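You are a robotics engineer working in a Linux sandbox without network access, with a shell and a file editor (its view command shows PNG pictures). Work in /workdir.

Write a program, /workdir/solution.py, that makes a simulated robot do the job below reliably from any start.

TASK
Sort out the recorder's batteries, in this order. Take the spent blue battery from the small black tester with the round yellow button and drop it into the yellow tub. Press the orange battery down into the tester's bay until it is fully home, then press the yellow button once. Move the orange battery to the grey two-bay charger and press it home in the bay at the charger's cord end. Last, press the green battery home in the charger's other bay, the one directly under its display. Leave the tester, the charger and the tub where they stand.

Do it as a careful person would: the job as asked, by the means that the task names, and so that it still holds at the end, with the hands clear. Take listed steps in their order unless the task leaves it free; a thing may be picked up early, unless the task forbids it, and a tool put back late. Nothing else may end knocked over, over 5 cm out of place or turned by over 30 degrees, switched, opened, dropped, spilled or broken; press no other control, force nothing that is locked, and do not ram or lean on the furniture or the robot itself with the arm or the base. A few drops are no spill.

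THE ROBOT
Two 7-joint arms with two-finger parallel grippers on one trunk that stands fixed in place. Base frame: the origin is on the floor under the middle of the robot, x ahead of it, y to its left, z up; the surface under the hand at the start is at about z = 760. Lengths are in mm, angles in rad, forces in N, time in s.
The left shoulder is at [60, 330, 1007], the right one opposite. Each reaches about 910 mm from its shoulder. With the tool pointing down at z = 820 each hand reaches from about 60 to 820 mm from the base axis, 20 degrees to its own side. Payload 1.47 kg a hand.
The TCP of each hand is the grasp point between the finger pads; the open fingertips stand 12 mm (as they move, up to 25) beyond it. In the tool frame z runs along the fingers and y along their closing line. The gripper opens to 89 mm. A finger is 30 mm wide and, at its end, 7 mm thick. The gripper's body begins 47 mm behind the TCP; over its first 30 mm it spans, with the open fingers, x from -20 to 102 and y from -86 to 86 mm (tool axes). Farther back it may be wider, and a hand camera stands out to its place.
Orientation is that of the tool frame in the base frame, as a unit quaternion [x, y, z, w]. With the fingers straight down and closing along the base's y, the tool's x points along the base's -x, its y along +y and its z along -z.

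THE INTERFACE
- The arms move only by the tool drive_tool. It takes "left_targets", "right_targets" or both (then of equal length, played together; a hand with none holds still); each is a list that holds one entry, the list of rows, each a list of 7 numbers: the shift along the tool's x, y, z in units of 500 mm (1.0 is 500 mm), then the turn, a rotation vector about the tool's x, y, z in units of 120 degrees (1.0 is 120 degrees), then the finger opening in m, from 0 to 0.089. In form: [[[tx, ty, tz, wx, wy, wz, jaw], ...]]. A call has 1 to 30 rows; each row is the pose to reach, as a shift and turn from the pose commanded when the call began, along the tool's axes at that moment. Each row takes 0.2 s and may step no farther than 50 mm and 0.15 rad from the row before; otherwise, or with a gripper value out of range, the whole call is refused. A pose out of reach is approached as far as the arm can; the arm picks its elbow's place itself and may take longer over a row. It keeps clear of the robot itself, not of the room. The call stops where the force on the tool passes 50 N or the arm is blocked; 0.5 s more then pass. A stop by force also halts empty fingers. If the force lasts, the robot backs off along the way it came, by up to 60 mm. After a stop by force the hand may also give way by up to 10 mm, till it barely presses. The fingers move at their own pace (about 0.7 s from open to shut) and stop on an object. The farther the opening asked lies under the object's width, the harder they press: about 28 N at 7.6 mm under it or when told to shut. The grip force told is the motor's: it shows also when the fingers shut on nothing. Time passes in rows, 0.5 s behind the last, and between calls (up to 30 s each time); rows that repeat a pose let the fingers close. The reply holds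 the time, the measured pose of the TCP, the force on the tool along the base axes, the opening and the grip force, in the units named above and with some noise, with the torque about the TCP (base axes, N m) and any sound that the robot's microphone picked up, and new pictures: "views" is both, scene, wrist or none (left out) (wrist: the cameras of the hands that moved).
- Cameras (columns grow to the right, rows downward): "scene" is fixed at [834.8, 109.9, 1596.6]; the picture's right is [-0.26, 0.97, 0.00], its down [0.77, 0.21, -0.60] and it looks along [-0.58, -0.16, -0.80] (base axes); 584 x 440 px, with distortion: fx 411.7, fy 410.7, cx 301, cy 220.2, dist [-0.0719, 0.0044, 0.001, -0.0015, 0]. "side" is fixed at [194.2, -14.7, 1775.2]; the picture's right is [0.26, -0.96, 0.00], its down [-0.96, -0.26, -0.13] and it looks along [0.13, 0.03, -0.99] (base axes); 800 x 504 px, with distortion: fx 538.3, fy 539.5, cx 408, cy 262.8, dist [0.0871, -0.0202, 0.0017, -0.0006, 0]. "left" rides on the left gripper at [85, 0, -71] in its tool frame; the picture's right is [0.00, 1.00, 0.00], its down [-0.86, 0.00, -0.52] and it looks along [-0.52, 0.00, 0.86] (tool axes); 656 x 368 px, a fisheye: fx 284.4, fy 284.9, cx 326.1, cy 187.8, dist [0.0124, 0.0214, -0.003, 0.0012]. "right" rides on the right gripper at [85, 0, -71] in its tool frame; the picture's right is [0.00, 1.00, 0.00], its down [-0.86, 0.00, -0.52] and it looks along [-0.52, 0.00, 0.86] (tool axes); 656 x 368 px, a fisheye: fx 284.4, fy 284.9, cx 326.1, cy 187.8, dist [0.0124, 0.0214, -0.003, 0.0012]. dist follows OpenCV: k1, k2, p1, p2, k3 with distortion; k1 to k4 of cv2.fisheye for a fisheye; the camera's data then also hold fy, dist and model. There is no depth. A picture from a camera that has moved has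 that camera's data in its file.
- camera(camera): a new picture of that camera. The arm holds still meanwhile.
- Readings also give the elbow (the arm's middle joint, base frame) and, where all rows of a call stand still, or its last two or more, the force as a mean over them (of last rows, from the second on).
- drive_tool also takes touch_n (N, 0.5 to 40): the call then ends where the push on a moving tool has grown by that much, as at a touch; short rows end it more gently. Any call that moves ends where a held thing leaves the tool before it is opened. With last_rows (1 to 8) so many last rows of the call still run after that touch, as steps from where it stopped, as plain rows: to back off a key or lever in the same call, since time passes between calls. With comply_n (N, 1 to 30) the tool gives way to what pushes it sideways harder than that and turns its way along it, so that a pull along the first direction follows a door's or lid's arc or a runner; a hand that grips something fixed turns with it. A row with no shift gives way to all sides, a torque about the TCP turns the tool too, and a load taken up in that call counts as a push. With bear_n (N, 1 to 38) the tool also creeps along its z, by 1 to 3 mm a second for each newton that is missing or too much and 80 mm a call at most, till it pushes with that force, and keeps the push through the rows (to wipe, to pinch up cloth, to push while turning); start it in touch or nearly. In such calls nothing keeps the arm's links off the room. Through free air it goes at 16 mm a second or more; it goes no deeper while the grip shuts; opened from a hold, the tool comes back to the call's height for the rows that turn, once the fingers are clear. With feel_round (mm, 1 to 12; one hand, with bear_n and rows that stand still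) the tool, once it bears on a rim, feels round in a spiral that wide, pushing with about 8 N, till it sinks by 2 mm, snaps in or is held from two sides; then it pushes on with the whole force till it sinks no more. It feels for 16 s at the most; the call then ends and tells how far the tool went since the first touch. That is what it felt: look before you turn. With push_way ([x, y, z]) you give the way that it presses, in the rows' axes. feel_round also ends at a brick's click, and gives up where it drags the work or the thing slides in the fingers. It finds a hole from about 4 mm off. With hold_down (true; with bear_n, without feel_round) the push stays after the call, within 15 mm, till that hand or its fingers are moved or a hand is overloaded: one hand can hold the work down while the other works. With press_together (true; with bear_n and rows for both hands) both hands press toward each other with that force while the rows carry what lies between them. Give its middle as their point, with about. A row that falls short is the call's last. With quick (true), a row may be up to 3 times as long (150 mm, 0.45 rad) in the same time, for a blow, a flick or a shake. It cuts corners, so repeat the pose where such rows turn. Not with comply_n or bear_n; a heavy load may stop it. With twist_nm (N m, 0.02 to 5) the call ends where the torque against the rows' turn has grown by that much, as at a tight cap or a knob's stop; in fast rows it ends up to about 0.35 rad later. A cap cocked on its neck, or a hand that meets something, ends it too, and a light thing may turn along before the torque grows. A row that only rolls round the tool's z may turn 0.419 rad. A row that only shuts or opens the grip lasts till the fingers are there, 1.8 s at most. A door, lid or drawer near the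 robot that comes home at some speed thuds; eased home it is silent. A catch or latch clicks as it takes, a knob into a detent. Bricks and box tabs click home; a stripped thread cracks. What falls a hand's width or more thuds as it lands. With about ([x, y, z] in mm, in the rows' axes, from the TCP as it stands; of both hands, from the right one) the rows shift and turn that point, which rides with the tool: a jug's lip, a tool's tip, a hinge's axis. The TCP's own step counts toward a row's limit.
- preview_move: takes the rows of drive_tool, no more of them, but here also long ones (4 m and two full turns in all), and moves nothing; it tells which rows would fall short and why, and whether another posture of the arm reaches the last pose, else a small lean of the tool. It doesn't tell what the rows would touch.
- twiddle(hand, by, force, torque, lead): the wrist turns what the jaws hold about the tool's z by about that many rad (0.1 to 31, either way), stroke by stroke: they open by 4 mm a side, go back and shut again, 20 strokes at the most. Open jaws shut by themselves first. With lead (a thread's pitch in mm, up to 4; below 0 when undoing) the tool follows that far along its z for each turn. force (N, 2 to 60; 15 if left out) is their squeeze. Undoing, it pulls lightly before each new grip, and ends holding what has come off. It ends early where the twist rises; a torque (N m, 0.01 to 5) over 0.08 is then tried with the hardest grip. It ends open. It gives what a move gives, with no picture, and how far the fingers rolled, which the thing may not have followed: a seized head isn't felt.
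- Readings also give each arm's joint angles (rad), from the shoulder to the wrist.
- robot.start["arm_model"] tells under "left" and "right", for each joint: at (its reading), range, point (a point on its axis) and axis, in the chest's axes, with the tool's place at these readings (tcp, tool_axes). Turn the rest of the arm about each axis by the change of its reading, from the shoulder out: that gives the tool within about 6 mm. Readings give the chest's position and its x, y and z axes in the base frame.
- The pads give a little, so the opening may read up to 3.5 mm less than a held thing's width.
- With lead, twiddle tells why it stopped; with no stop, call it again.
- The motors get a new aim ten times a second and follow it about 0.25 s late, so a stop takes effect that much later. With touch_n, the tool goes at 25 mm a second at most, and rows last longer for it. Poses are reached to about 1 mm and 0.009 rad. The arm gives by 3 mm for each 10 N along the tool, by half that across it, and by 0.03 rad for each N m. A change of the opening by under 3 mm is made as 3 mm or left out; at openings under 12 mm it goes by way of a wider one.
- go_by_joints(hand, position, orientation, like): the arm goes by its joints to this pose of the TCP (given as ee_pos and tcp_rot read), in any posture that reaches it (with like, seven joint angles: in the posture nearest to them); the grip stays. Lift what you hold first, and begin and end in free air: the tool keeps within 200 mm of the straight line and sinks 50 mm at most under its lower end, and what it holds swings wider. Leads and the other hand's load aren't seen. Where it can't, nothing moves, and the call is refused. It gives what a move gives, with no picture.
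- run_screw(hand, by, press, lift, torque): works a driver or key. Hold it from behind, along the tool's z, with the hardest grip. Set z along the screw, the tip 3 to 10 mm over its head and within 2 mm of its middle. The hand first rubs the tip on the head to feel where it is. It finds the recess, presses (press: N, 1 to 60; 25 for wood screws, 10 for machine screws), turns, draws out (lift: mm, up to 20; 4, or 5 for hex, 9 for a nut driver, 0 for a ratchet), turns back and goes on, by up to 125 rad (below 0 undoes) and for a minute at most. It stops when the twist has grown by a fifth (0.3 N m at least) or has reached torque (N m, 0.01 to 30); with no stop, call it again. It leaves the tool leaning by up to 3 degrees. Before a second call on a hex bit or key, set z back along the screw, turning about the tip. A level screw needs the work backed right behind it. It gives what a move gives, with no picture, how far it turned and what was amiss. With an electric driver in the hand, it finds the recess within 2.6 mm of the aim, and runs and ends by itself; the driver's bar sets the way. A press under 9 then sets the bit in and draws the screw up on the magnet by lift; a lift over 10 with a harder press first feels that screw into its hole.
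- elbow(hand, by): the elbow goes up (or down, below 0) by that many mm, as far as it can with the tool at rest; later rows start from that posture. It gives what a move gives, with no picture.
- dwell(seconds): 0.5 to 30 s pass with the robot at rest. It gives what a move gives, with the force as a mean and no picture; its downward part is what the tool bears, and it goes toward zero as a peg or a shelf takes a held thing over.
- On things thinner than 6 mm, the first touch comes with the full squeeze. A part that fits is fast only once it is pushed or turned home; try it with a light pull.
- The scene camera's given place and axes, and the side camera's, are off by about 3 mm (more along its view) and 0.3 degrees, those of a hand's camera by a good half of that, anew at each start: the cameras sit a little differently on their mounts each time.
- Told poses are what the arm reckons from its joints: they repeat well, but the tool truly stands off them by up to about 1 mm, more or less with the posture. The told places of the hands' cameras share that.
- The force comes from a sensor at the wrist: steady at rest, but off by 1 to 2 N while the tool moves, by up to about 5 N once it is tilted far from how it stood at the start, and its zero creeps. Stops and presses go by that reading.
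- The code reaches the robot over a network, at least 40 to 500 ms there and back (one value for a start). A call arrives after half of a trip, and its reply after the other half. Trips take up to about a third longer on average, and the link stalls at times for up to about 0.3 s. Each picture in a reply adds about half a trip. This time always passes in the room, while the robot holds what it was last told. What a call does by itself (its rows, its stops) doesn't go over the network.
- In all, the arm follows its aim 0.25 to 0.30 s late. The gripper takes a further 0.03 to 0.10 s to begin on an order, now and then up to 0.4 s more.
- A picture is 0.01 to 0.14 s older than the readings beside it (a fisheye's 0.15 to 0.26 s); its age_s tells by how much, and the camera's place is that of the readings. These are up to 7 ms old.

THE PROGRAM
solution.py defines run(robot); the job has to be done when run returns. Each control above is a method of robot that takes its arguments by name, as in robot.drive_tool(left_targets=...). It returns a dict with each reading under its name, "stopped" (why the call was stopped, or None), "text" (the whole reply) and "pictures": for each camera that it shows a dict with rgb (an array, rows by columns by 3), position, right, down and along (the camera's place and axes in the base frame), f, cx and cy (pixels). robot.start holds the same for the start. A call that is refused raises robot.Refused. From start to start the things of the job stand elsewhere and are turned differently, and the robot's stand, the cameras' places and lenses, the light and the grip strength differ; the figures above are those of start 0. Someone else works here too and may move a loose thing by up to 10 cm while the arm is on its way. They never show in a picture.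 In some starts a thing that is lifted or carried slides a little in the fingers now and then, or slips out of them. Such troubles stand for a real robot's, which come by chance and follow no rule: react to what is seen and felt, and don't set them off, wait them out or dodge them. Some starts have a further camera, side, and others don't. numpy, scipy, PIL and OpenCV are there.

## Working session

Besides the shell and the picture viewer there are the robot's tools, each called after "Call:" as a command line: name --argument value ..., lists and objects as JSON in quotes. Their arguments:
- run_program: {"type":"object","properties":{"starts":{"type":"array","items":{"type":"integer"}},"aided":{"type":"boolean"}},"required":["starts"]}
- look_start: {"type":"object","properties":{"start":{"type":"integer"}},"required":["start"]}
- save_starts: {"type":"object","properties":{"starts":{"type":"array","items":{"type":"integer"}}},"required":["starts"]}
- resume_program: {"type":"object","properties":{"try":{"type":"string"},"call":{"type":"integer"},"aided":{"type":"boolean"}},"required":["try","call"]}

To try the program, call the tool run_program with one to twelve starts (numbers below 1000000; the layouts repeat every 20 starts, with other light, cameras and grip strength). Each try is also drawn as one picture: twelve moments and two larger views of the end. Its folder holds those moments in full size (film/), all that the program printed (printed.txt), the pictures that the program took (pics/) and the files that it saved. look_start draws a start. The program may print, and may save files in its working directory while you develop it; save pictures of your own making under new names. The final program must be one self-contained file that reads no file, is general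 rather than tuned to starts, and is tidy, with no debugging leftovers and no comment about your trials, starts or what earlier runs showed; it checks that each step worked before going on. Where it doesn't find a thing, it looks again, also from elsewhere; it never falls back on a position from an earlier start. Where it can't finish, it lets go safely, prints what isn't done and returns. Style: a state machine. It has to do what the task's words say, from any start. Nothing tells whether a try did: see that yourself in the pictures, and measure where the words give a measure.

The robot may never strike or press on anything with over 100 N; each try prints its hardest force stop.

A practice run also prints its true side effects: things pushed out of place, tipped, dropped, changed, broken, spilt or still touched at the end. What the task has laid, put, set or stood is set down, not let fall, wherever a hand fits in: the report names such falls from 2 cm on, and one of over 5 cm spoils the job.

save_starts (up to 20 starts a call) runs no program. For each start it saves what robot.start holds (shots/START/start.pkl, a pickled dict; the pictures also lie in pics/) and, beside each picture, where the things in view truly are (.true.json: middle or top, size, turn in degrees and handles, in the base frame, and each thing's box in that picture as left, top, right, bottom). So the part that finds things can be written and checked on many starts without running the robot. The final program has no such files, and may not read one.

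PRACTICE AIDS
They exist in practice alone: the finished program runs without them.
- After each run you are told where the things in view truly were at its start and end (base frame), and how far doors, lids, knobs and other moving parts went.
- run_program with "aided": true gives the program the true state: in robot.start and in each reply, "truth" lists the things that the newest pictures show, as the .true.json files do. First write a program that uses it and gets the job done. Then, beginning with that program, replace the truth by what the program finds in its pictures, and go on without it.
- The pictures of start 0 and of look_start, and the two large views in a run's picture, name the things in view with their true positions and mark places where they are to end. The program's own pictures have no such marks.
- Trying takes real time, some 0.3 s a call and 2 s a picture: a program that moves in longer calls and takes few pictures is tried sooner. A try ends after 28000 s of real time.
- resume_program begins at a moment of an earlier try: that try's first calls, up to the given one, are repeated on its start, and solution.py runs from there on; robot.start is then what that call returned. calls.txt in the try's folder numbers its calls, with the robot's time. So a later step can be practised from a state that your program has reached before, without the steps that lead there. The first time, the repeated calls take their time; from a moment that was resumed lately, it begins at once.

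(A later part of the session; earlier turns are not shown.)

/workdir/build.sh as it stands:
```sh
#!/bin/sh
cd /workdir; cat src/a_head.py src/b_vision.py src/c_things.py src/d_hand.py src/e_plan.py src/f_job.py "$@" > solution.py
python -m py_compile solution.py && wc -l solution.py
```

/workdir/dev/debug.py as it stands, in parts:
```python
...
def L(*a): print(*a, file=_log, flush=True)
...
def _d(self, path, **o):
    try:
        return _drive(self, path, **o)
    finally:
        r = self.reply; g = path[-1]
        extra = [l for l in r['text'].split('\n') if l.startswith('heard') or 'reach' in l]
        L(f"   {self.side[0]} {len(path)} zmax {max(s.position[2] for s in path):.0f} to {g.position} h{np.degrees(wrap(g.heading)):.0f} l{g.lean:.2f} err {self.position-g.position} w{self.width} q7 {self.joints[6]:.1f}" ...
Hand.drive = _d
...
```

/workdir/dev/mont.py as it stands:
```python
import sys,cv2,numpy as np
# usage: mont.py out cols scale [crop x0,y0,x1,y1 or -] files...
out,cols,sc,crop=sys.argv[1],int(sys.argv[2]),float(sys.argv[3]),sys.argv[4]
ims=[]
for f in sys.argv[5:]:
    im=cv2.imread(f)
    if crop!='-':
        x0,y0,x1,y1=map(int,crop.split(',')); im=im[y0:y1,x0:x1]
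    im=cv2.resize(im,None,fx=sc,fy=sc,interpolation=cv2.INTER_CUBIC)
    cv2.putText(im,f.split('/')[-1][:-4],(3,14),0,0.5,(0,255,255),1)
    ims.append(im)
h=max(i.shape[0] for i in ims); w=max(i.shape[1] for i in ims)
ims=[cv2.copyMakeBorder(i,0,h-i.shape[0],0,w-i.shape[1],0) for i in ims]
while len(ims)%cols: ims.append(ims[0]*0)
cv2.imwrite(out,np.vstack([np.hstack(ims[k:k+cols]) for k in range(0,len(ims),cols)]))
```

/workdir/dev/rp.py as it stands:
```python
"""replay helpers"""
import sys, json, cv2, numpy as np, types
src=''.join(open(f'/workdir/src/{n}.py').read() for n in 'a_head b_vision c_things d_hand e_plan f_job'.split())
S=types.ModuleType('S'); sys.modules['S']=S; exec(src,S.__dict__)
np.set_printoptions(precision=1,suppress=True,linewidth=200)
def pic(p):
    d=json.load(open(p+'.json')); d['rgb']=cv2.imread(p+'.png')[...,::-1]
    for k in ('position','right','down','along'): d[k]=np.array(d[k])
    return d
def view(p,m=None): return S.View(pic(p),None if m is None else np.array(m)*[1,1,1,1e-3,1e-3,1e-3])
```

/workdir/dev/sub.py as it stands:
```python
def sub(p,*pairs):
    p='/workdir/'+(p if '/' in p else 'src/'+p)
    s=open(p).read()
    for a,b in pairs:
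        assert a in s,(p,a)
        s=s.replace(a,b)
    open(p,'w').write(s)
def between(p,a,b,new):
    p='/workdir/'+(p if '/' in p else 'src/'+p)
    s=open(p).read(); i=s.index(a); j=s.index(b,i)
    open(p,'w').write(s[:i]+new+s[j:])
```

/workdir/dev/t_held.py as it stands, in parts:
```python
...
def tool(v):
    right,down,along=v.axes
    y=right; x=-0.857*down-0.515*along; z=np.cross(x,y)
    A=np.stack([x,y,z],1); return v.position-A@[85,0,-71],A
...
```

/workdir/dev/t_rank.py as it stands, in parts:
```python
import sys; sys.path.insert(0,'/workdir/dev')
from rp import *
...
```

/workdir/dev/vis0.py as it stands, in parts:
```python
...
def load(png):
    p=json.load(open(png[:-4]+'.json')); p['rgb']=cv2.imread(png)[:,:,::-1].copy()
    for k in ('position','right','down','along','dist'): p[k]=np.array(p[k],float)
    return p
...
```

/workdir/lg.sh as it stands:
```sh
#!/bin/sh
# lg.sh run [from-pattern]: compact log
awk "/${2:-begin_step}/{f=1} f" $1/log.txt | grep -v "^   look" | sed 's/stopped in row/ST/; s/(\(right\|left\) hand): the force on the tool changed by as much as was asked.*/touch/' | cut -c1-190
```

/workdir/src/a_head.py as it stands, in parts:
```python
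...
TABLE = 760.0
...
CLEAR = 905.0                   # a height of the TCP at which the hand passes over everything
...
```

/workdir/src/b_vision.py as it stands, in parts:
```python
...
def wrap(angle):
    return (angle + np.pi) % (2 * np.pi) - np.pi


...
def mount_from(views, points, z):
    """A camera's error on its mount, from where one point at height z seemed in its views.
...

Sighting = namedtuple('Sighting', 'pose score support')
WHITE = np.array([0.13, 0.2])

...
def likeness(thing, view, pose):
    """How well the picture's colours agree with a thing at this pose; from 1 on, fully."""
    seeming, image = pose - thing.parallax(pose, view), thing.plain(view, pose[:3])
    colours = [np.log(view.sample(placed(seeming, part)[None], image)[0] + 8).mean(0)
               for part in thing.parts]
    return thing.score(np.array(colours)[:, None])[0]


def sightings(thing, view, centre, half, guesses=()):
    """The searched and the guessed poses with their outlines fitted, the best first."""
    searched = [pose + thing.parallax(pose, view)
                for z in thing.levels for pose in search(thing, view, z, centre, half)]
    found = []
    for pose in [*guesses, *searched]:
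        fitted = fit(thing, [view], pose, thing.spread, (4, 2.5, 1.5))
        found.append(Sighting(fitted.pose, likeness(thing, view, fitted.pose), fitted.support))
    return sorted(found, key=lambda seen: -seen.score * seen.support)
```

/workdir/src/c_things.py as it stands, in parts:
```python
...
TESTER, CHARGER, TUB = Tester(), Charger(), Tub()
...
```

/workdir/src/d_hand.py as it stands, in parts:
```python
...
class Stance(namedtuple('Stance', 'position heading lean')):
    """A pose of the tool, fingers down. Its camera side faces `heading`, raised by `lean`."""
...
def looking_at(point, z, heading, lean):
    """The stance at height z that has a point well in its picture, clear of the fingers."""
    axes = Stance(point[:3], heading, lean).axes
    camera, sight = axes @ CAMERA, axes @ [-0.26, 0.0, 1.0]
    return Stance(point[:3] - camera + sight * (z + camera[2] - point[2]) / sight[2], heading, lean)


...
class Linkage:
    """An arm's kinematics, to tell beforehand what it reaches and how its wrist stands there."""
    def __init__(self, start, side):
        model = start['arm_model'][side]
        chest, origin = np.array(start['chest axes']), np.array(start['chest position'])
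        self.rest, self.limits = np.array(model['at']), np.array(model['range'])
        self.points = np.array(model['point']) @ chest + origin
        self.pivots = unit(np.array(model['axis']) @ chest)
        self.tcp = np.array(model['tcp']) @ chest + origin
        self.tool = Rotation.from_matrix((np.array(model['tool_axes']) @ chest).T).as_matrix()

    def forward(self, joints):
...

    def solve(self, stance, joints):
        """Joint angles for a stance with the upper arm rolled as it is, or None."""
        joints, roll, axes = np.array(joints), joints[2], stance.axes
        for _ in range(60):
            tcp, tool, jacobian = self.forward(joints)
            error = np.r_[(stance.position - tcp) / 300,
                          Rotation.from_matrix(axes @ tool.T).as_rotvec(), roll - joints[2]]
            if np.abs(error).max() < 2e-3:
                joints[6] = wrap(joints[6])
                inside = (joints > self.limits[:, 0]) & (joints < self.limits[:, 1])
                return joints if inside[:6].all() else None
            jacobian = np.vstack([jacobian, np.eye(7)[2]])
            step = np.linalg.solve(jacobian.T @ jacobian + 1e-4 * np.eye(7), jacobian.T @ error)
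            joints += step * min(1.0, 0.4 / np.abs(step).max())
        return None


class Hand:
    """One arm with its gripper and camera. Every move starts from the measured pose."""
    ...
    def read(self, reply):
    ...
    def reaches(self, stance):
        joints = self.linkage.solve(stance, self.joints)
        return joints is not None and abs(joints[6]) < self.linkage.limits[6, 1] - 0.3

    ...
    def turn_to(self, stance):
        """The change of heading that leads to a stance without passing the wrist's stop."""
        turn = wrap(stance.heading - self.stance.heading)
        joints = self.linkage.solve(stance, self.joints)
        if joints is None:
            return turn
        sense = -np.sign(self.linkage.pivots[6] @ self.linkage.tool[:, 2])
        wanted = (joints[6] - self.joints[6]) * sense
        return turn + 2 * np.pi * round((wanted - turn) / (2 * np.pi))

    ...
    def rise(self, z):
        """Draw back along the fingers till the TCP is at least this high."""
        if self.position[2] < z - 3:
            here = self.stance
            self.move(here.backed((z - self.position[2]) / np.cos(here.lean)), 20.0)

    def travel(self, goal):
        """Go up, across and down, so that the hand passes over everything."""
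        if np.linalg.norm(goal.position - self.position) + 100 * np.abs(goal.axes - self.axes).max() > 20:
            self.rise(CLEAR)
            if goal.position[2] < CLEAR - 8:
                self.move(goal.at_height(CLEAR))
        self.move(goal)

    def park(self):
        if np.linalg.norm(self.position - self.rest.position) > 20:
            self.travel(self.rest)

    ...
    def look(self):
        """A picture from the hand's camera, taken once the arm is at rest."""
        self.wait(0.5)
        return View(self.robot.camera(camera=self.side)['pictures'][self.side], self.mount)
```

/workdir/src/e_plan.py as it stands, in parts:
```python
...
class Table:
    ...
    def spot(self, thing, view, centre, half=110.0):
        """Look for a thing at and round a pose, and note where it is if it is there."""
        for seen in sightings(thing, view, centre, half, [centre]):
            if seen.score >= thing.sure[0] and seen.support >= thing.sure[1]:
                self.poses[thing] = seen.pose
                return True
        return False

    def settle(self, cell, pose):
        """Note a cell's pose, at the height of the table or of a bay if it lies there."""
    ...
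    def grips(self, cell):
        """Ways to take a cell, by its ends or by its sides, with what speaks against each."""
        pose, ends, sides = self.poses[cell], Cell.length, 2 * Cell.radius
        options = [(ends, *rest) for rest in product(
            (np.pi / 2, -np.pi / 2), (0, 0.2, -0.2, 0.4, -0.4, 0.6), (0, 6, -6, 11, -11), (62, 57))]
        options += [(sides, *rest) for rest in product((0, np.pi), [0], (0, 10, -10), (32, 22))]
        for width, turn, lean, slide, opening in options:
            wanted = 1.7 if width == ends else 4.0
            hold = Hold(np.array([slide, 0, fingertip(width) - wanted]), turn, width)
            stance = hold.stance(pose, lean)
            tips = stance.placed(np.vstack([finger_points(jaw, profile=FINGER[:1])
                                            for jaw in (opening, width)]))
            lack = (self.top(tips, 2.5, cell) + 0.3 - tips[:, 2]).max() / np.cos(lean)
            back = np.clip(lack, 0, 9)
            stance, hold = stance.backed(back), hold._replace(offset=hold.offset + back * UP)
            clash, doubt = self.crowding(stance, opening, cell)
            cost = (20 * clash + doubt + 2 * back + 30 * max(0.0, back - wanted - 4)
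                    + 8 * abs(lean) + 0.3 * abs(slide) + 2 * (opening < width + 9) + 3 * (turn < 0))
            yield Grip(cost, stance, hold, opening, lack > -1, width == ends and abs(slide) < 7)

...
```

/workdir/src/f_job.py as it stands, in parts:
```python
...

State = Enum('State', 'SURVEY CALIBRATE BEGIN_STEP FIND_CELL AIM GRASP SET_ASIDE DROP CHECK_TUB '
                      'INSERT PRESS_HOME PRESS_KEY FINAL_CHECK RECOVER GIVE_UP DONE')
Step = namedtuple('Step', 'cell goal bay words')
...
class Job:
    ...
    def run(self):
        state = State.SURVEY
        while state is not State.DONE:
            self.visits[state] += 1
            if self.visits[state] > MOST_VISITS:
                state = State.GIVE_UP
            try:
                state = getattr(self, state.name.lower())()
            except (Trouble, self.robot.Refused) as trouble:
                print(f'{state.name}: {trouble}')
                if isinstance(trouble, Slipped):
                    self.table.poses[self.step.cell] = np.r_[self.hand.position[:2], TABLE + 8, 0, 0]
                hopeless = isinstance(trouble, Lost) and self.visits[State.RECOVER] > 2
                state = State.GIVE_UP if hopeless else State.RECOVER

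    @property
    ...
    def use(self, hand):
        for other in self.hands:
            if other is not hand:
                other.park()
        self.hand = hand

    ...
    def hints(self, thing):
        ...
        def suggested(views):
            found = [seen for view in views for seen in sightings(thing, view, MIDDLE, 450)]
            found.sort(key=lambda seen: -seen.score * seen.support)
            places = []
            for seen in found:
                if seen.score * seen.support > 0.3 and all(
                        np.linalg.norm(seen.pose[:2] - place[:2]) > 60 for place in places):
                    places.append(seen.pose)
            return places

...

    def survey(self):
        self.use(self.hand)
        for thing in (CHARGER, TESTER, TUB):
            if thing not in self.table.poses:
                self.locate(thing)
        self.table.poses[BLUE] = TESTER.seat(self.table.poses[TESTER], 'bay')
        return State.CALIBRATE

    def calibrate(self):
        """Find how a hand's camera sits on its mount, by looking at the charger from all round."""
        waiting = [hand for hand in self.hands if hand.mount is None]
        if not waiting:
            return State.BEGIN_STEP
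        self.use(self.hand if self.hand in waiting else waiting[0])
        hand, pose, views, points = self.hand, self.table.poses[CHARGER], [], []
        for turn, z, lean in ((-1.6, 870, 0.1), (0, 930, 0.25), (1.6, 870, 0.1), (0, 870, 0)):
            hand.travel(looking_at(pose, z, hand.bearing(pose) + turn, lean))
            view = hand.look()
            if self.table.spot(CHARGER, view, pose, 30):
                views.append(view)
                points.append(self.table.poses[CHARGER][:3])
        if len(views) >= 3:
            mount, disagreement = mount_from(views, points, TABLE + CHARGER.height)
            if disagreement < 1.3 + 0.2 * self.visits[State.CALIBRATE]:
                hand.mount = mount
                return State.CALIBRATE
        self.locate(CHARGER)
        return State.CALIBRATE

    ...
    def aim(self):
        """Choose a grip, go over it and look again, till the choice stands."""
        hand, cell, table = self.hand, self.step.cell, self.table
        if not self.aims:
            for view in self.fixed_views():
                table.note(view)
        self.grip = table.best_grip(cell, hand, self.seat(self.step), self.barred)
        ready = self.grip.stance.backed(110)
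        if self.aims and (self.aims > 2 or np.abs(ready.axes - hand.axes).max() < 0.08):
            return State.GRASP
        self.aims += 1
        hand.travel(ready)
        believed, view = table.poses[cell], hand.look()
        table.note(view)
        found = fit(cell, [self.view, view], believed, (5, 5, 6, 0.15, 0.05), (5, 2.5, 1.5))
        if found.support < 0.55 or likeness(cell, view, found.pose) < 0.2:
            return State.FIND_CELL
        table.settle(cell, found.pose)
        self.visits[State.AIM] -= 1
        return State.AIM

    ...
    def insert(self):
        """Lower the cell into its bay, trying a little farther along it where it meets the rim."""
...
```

```bash
cd /workdir; cat > /tmp/r2.py <<'E'
import pickle,numpy as np
np.set_printoptions(precision=2,suppress=True,linewidth=200)
rows=pickle.load(open('/tmp/rank.pkl','rb'))
key=lambda q:q[1]*min(q[2],.8)
for name in ('charger',):
    T=[];W=[]
    for f,n,p,fits in rows:
        if n!=name: continue
        b=max(fits,key=key); T.append((b[1],b[2],np.linalg.norm(b[0][:2]-p[:2]),f))
        o=[q for q in fits if np.linalg.norm(q[0][:2]-b[0][:2])>1.5]
        if o:
            q=max(o,key=key); W.append((key(q)/max(key(b),.01),q[1],q[2],b[1],b[2],*(q[0][:2]-p[:2]),*(b[0][:2]-p[:2]),f))
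    print(name,len(T),'support pct',np.percentile([t[0] for t in T],[0,2,5,10,50]),'score',np.percentile([t[1] for t in T],[0,2,5,10,50]),'err',np.percentile([t[2] for t in T],[50,90,100]))
    for t in sorted(T)[:8]: print('  low',np.array(t[:3]),t[3][14:])
    for t in sorted(T,key=lambda t:t[1])[:8]: print('  lowscore',np.array(t[:3]),t[3][14:])
    for w in sorted(W,key=lambda w:-w[0])[:12]: print('  rival',np.array(w[:-1]),w[-1][14:])
E
python /tmp/r2.py
```

```text
charger 198 support pct [0.26 0.65 0.72 0.79 1.  ] score [-0.94  0.14  0.78  1.09  1.2 ] err [2.15 3.41 7.21]
  low [ 0.26 -0.94  7.21] 017_start2/pics/185_right.png
  low [ 0.4  -0.91  6.4 ] 016_start13/pics/188_left.png
  low [0.5  0.39 6.64] 017_start2/pics/180_right.png
  low [0.64 0.08 2.47] 017_start1/pics/223_right.png
  low [0.65 1.19 4.04] 017_start6/pics/218_right.png
  low [0.65 0.45 3.01] 016_start5/pics/180_left.png
  low [0.7  0.14 2.36] 017_start2/pics/175_right.png
  low [0.71 1.19 1.93] 017_start11/pics/205_left.png
  lowscore [ 0.26 -0.94  7.21] 017_start2/pics/185_right.png
  lowscore [ 0.4  -0.91  6.4 ] 016_start13/pics/188_left.png
  lowscore [ 0.94 -0.39  3.26] 016_start10/pics/103_right.png
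  lowscore [0.64 0.08 2.47] 017_start1/pics/223_right.png
  lowscore [0.7  0.14 2.36] 017_start2/pics/175_right.png
  lowscore [0.72 0.26 2.73] 017_start1/pics/214_right.png
  lowscore [0.5  0.39 6.64] 017_start2/pics/180_right.png
  lowscore [0.65 0.45 3.01] 016_start5/pics/180_left.png
  rival [ 0.84  0.65  0.85  0.77  1.2  -1.05 -2.65 -1.38  1.93] 017_start2/pics/206_right.png
  rival [ 0.78  0.61  1.2   0.79  1.19  1.31  1.02  1.55 -1.66] 016_start13/pics/206_right.png
  rival [ 0.77  0.58  1.07  0.76  1.2  -0.78 -2.37 -1.11  1.96] 017_start2/pics/214_right.png
  rival [ 0.77  0.5   1.19  0.65  1.19  2.94 -0.49  3.95  0.85] 017_start6/pics/218_right.png
  rival [ 0.76  0.6   0.82  0.79  1.18  1.77 -3.13  1.45  1.13] 017_start11/pics/196_left.png
  rival [ 0.74  0.54  1.06  0.72  1.18  1.58 -3.05  1.26  1.11] 017_start0/pics/209_left.png
  rival [0.74 0.61 0.84 0.83 1.18 1.01 7.03 1.46 1.4 ] 016_start8/pics/190_left.png
  rival [ 0.73  0.6   0.77  0.79  1.15  1.4   3.31  1.83 -2.77] 016_start10/pics/210_left.png
  rival [0.71 0.62 0.83 0.88 0.89 1.12 5.16 1.34 2.28] 017_start1/pics/044_left.png
  rival [ 0.7   0.55  0.81  0.79  1.19  0.91 -4.42  0.57  0.44] 017_start9/pics/189_left.png
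  rival [ 0.7   0.69  1.2   0.99  1.2  -0.35  5.08 -0.1   1.71] 017_start2/pics/155_right.png
  rival [ 0.69  0.52  0.75  0.71  1.2   1.54  5.55  1.88 -0.23] 017_start4/pics/330_left.png
```

```bash
cd /workdir; python dev/mont.py /tmp/m.png 2 1.0 - runs/017_start2/pics/185_right.png runs/017_start2/pics/180_right.png runs/016_start10/pics/103_right.png runs/017_start6/pics/218_right.png;  ./lg.sh runs/017_start2 "todo=1" | sed -n '/== grasp/,/== find/p' | cut -c1-170
```

```text
== grasp t=304 right todo=1
   r 1 zmax 894 to [500.5  35.8 894.2] h-170 l0.20 err [-0.4  0.6 -0.1] w57.1 q7 -2.3  
   r 15 zmax 871 to [478.9  32.1 786.4] h-170 l0.20 err [ 0.7 -0.4 -0.1] w57.1 q7 -2.2 {'touch_n': 4.0} 
   r 5 zmax 786 to [479.6  31.7 786.3] h-171 l0.20 err [0.1 0.2 0.4] w50.4 q7 -2.2  
   r 3 zmax 835 to [489.5  33.5 835. ] h-171 l0.20 err [-0.5 -0.1 -0.5] w50.4 q7 -2.2  
== insert t=317 right todo=1
   r 13 zmax 835 to [432.5 -11.6 835. ] h93 l0.10 err [-0.  -0.5 -0.2] w50.4 q7 -0.7  
   r 12 zmax 853 to [380.4 -53.2 853.2] h4 l0.00 err [0.  0.3 0. ] w50.4 q7 0.7  
   see charger 110.0 0.5s [415.2 -50.6 787.4] 94.0 s1.20 u0.83; [415.2 -50.6 787.4] 94.0 s1.20 u0.83;
      held [-0.3 -0.6 -0.7] z 831.2 u1.00 like 1.20
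      held [-0.3 -0.6  2.3] z 831.2 u1.00 like 1.20
      held [-0.3 -0.6 -3.7] z 831.2 u1.00 like 1.20
      held [-0.3 -0.5  5.3] z 831.2 u1.00 like 1.20
      held [-0.3 -4.7  6.4] z 829.3 u0.82 like 1.08
   hold [ 6.   0.  21.3] -> [ 6.6  0.  22. ]
   r 2 zmax 853 to [402.9 -51.5 853.2] h4 l0.00 err [-0.2  0.4  0.2] w50.4 q7 0.7  
   r 4 zmax 838 to [402.9 -51.5 820.2] h4 l0.00 err [-0.  -0.2  0. ] w50.4 q7 0.8 {'touch_n': 4.0} 
   r 1 zmax 820 to [402.9 -51.5 819.7] h4 l0.00 err [-0.  -0.5 -0.5] w50.4 q7 0.8  
   r 11 zmax 818 to [402.9 -51.5 806.2] h4 l0.00 err [-0.2  0.5  6.9] w50.4 q7 0.8 {'touch_n': 2.5} 
INS right green charger u 0.48 v 0.15 w 6.56 heldu -0.27 touched True
   r 5 zmax 813 to [402.7 -51.  813.1] h4 l0.00 err [-0.1 -0.3  0. ] w56.3 q7 0.8  
   r 5 zmax 905 to [402.8 -51.3 905. ] h4 l-0.00 err [-0.2 -0.2  0.1] w56.3 q7 0.6  
== find_cell t=339 right todo=1
```

View /tmp/m.png

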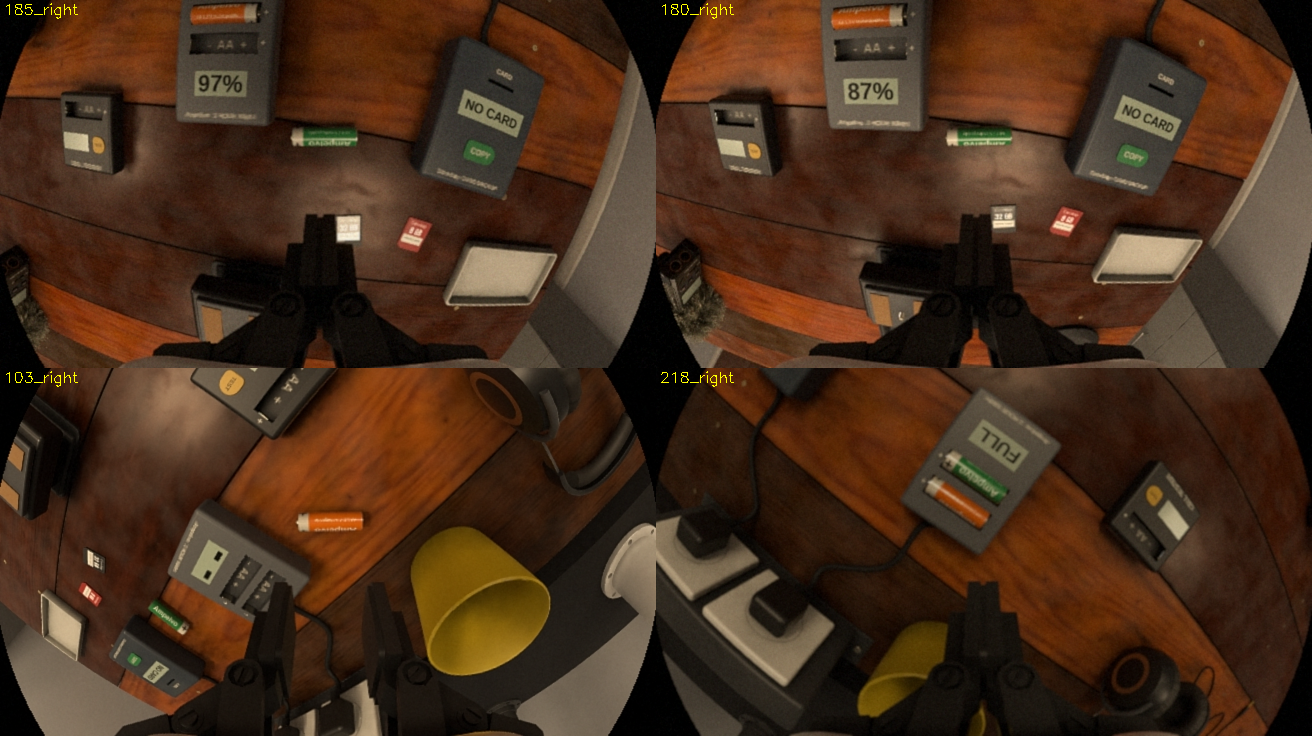

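```bash
cd /workdir/dev; cat > /tmp/ed.py <<'E'
import sys; sys.path.insert(0,'/workdir/dev')
from sub import *
sub('b_vision.py',("Sighting = namedtuple('Sighting', 'pose score support')\n",'''class Sighting(namedtuple('Sighting', 'pose score support')):
    @property
    def merit(self):
        return min(self.score, 0.8) / 0.8 * self.support


'''),("key=lambda seen: -seen.score * seen.support)","key=lambda seen: -seen.merit)"))
between('d_hand.py','    def solve(self','            tcp, tool, jacobian = self.forward(joints)','''    def solve(self, stance):
        """Joint angles for a stance with the elbow upright, or None."""
        ahead, aside, _ = stance.position - self.points[0]
        bearing, axes = np.arctan2(aside, ahead), stance.axes
        joints = np.array([self.sense * bearing, 0, 0, 2, 0, 1.2, self.sense * wrap(bearing - stance.heading)])
        for _ in range(30):
''')
sub('d_hand.py',("as_rotvec(), roll - joints[2]]","as_rotvec(), -joints[2]]"),
("        self.tcp = np.array(model['tcp'])","        self.sense = np.sign(self.pivots[0, 2])\n        self.tcp = np.array(model['tcp'])"),
("self.linkage.solve(stance, self.joints)","self.linkage.solve(stance)"),
('''        sense = -np.sign(self.linkage.pivots[6] @ self.linkage.tool[:, 2])
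        wanted = (joints[6] - self.joints[6]) * sense
''','''        wanted = (self.joints[6] - joints[6]) * self.linkage.sense
'''),
('''    def park(self):''','''    def straighten(self):
        """Go to rest by the joints, which sets the elbow upright and unwinds the wrist."""
        self.rise(CLEAR + 60)
        self.read(self.robot.go_by_joints(
            hand=self.side, position=self.rest.position.tolist(),
            orientation=Rotation.from_matrix(self.rest.axes).as_quat().tolist(),
            like=self.linkage.solve(self.rest).tolist()))

    def park(self):'''))
sub('e_plan.py',("wanted = 1.7 if width == ends else 4.0","wanted, slack = (1.7, 5.7) if width == ends else (4.0, 3.0)"),("max(0.0, back - wanted - 4)","max(0.0, back - slack)"))
sub('f_job.py',('''            found.sort(key=lambda seen: -seen.score * seen.support)
''','''            found.sort(key=lambda seen: -seen.score * seen.support)
'''),
("State = Enum('State', 'SURVEY CALIBRATE BEGIN_STEP FIND_CELL AIM GRASP SET_ASIDE DROP CHECK_TUB '\n                      'INSERT PRESS_HOME","State = Enum('State', 'STRAIGHTEN SURVEY CALIBRATE BEGIN_STEP FIND_CELL AIM GRASP SET_ASIDE DROP '\n                      'CHECK_TUB INSERT PRESS_HOME"),
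("        state = State.SURVEY\n","        state = State.STRAIGHTEN\n"),
('''                hopeless = isinstance(trouble, Lost) and self.visits[State.RECOVER] > 2
                state = State.GIVE_UP if hopeless else State.RECOVER
''','''                if isinstance(trouble, Lost) and self.visits[State.RECOVER] > 2:
                    state = State.GIVE_UP
                elif isinstance(trouble, OutOfReach) and state is not State.STRAIGHTEN:
                    state = State.STRAIGHTEN
                else:
                    state = State.RECOVER
'''),
('''    def survey(self):
        self.use(self.hand)
''','''    def straighten(self):
        for hand in sorted(self.hands, key=lambda hand: hand is not self.hand):
            hand.straighten()
        return State.RECOVER if self.table.poses else State.SURVEY

    def survey(self):
'''),
('''            hand.travel(looking_at(pose, z, hand.bearing(pose) + turn, lean))
            view = hand.look()
            if self.table.spot(CHARGER, view, pose, 30):
                views.append(view)
                points.append(self.table.poses[CHARGER][:3])
        if len(views) >= 3:
            mount, disagreement = mount_from(views, points, TABLE + CHARGER.height)
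            if disagreement < 1.3 + 0.2 * self.visits[State.CALIBRATE]:
''','''            turn += 0.25 * np.sin(2 * self.visits[State.CALIBRATE])
            stance = looking_at(pose, z, hand.bearing(pose) + turn, lean)
            if hand.reaches(stance):
                hand.travel(stance)
                view = hand.look()
                if self.table.spot(CHARGER, view, pose, 30):
                    views.append(view)
                    points.append(self.table.poses[CHARGER][:3])
        if len(views) >= 3:
            mount, disagreement = mount_from(views, points, TABLE + CHARGER.height)
            if disagreement < 0.7 + 0.1 * self.visits[State.CALIBRATE]:
'''),
('''        if found.support < 0.55 or likeness(cell, view, found.pose) < 0.2:
            return State.FIND_CELL
        table.settle(cell, found.pose)
''','''        if found.support >= 0.7 and likeness(cell, view, found.pose) >= 0.2:
            table.settle(cell, found.pose)
        elif table.spot(cell, view, believed, 30):
            table.settle(cell, table.poses[cell])
        elif found.support < 0.4 or likeness(cell, view, found.pose) < 0.2:
            return State.FIND_CELL
'''))
sub('dev/debug.py',("q7 {self.joints[6]:.1f}\"","q {self.joints[[0,2,6]]}\""))
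open('/workdir/dev/debug.py','a').write('''
_st = Hand.straighten
def _s2(self):
    t = self.reply['clock']; _st(self); L('   straight', self.side, self.joints, self.linkage.solve(self.rest), self.position, self.reply['stopped'], f"{self.reply['clock']-t:.1f}s")
Hand.straighten = _s2
''')
E
python /tmp/ed.py; cd ..; cat > /tmp/k.py <<'E'
import sys; sys.path.insert(0,'/workdir/dev')
from rp import *
import pickle,time
np.set_printoptions(precision=2)
s=pickle.load(open(f'shots/7/start.pkl','rb'))
for side in ('right','left'):
    K=S.Linkage(s,side); print(side,K.sense,-np.sign(K.pivots[6]@K.tool[:,2]))
    g=np.sign(K.points[0][1])
    for st in (S.Stance(np.array([330.,350*g,1050]),0,0),S.Stance(np.array([519.,188*g,803]),0,0),S.Stance(np.array([408.,-50*g,803]),np.radians(-176*g),0)): print('  ',K.solve(st))
    t=time.time()
    for z,lean in ((790,0),(905,.25),(990,.45)):
        print('z',z)
        for x in range(150,901,75):
            print(f'{x:4d}',' '.join(f'{sum(K.solve(S.Stance(np.array([x,y*g,z],float),h,lean)) is not None for h in np.arange(0,6.28,0.785)):d}' for y in range(-450,601,75)))
    print(time.time()-t); break
E
OMP_NUM_THREADS=1 python /tmp/k.py; ./build.sh dev/debug.py
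```

```text
right 1.0 -1.0
   [-0.07 -0.73 -0.    2.42 -0.    1.45 -0.07]
   [0.3  0.29 0.   2.2  0.   0.66 0.3 ]
   [ 0.83  0.38  0.    2.05  0.    0.71 -2.24]
z 790
 150 0 8 8 8 8 8 8 8 0 0 0 0 0 8 8
 225 0 8 8 8 8 8 8 8 8 0 0 0 0 8 8
 300 0 0 8 8 8 8 8 8 8 8 8 8 8 8 8
 375 0 0 8 8 8 8 8 8 8 8 8 8 8 8 8
 450 0 0 0 8 8 8 8 8 8 8 8 8 8 8 8
 525 0 0 0 8 8 8 8 8 8 8 8 8 8 8 8
 600 0 0 0 0 8 8 8 8 8 8 8 8 8 8 8
 675 0 0 0 0 0 0 8 8 8 8 8 8 8 8 8
 750 0 0 0 0 0 0 0 0 8 8 8 8 8 8 0
 825 0 0 0 0 0 0 0 0 0 0 0 0 0 0 0
 900 0 0 0 0 0 0 0 0 0 0 0 0 0 0 0
z 905
 150 0 4 8 8 8 8 8 8 8 6 6 6 6 8 8
 225 0 3 7 8 8 8 8 8 8 8 6 6 8 8 8
 300 0 2 6 8 8 8 8 8 8 8 8 8 8 8 8
 375 0 0 4 8 8 8 8 8 8 8 8 8 8 8 8
 450 0 0 3 5 8 8 8 8 8 8 8 8 8 8 8
 525 0 0 0 3 5 8 8 8 8 8 8 8 8 8 8
 600 0 0 0 0 3 5 8 8 8 8 8 8 8 8 8
 675 0 0 0 0 0 3 4 6 8 8 8 8 8 8 6
 750 0 0 0 0 0 0 2 2 4 5 5 5 4 4 2
 825 0 0 0 0 0 0 0 0 0 1 1 1 0 0 0
 900 0 0 0 0 0 0 0 0 0 0 0 0 0 0 0
z 990
 150 1 3 5 8 8 8 8 8 8 8 8 8 8 8 8
 225 1 3 5 7 8 8 8 8 8 8 8 8 8 8 8
 300 0 2 4 6 8 8 8 8 8 8 8 8 8 8 8
 375 0 2 4 5 7 8 8 8 8 8 8 8 8 8 8
 450 0 0 3 4 5 8 8 8 8 8 8 8 8 8 8
 525 0 0 1 3 5 5 7 8 8 8 8 8 8 8 8
 600 0 0 0 1 3 4 5 6 8 8 8 8 8 7 6
 675 0 0 0 0 1 3 4 4 5 5 5 5 5 5 4
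 750 0 0 0 0 0 0 2 2 4 4 3 3 4 3 2
 825 0 0 0 0 0 0 0 0 1 2 2 2 2 1 0
 900 0 0 0 0 0 0 0 0 0 0 0 0 0 0 0
9.261587142944336
1385 solution.py
```

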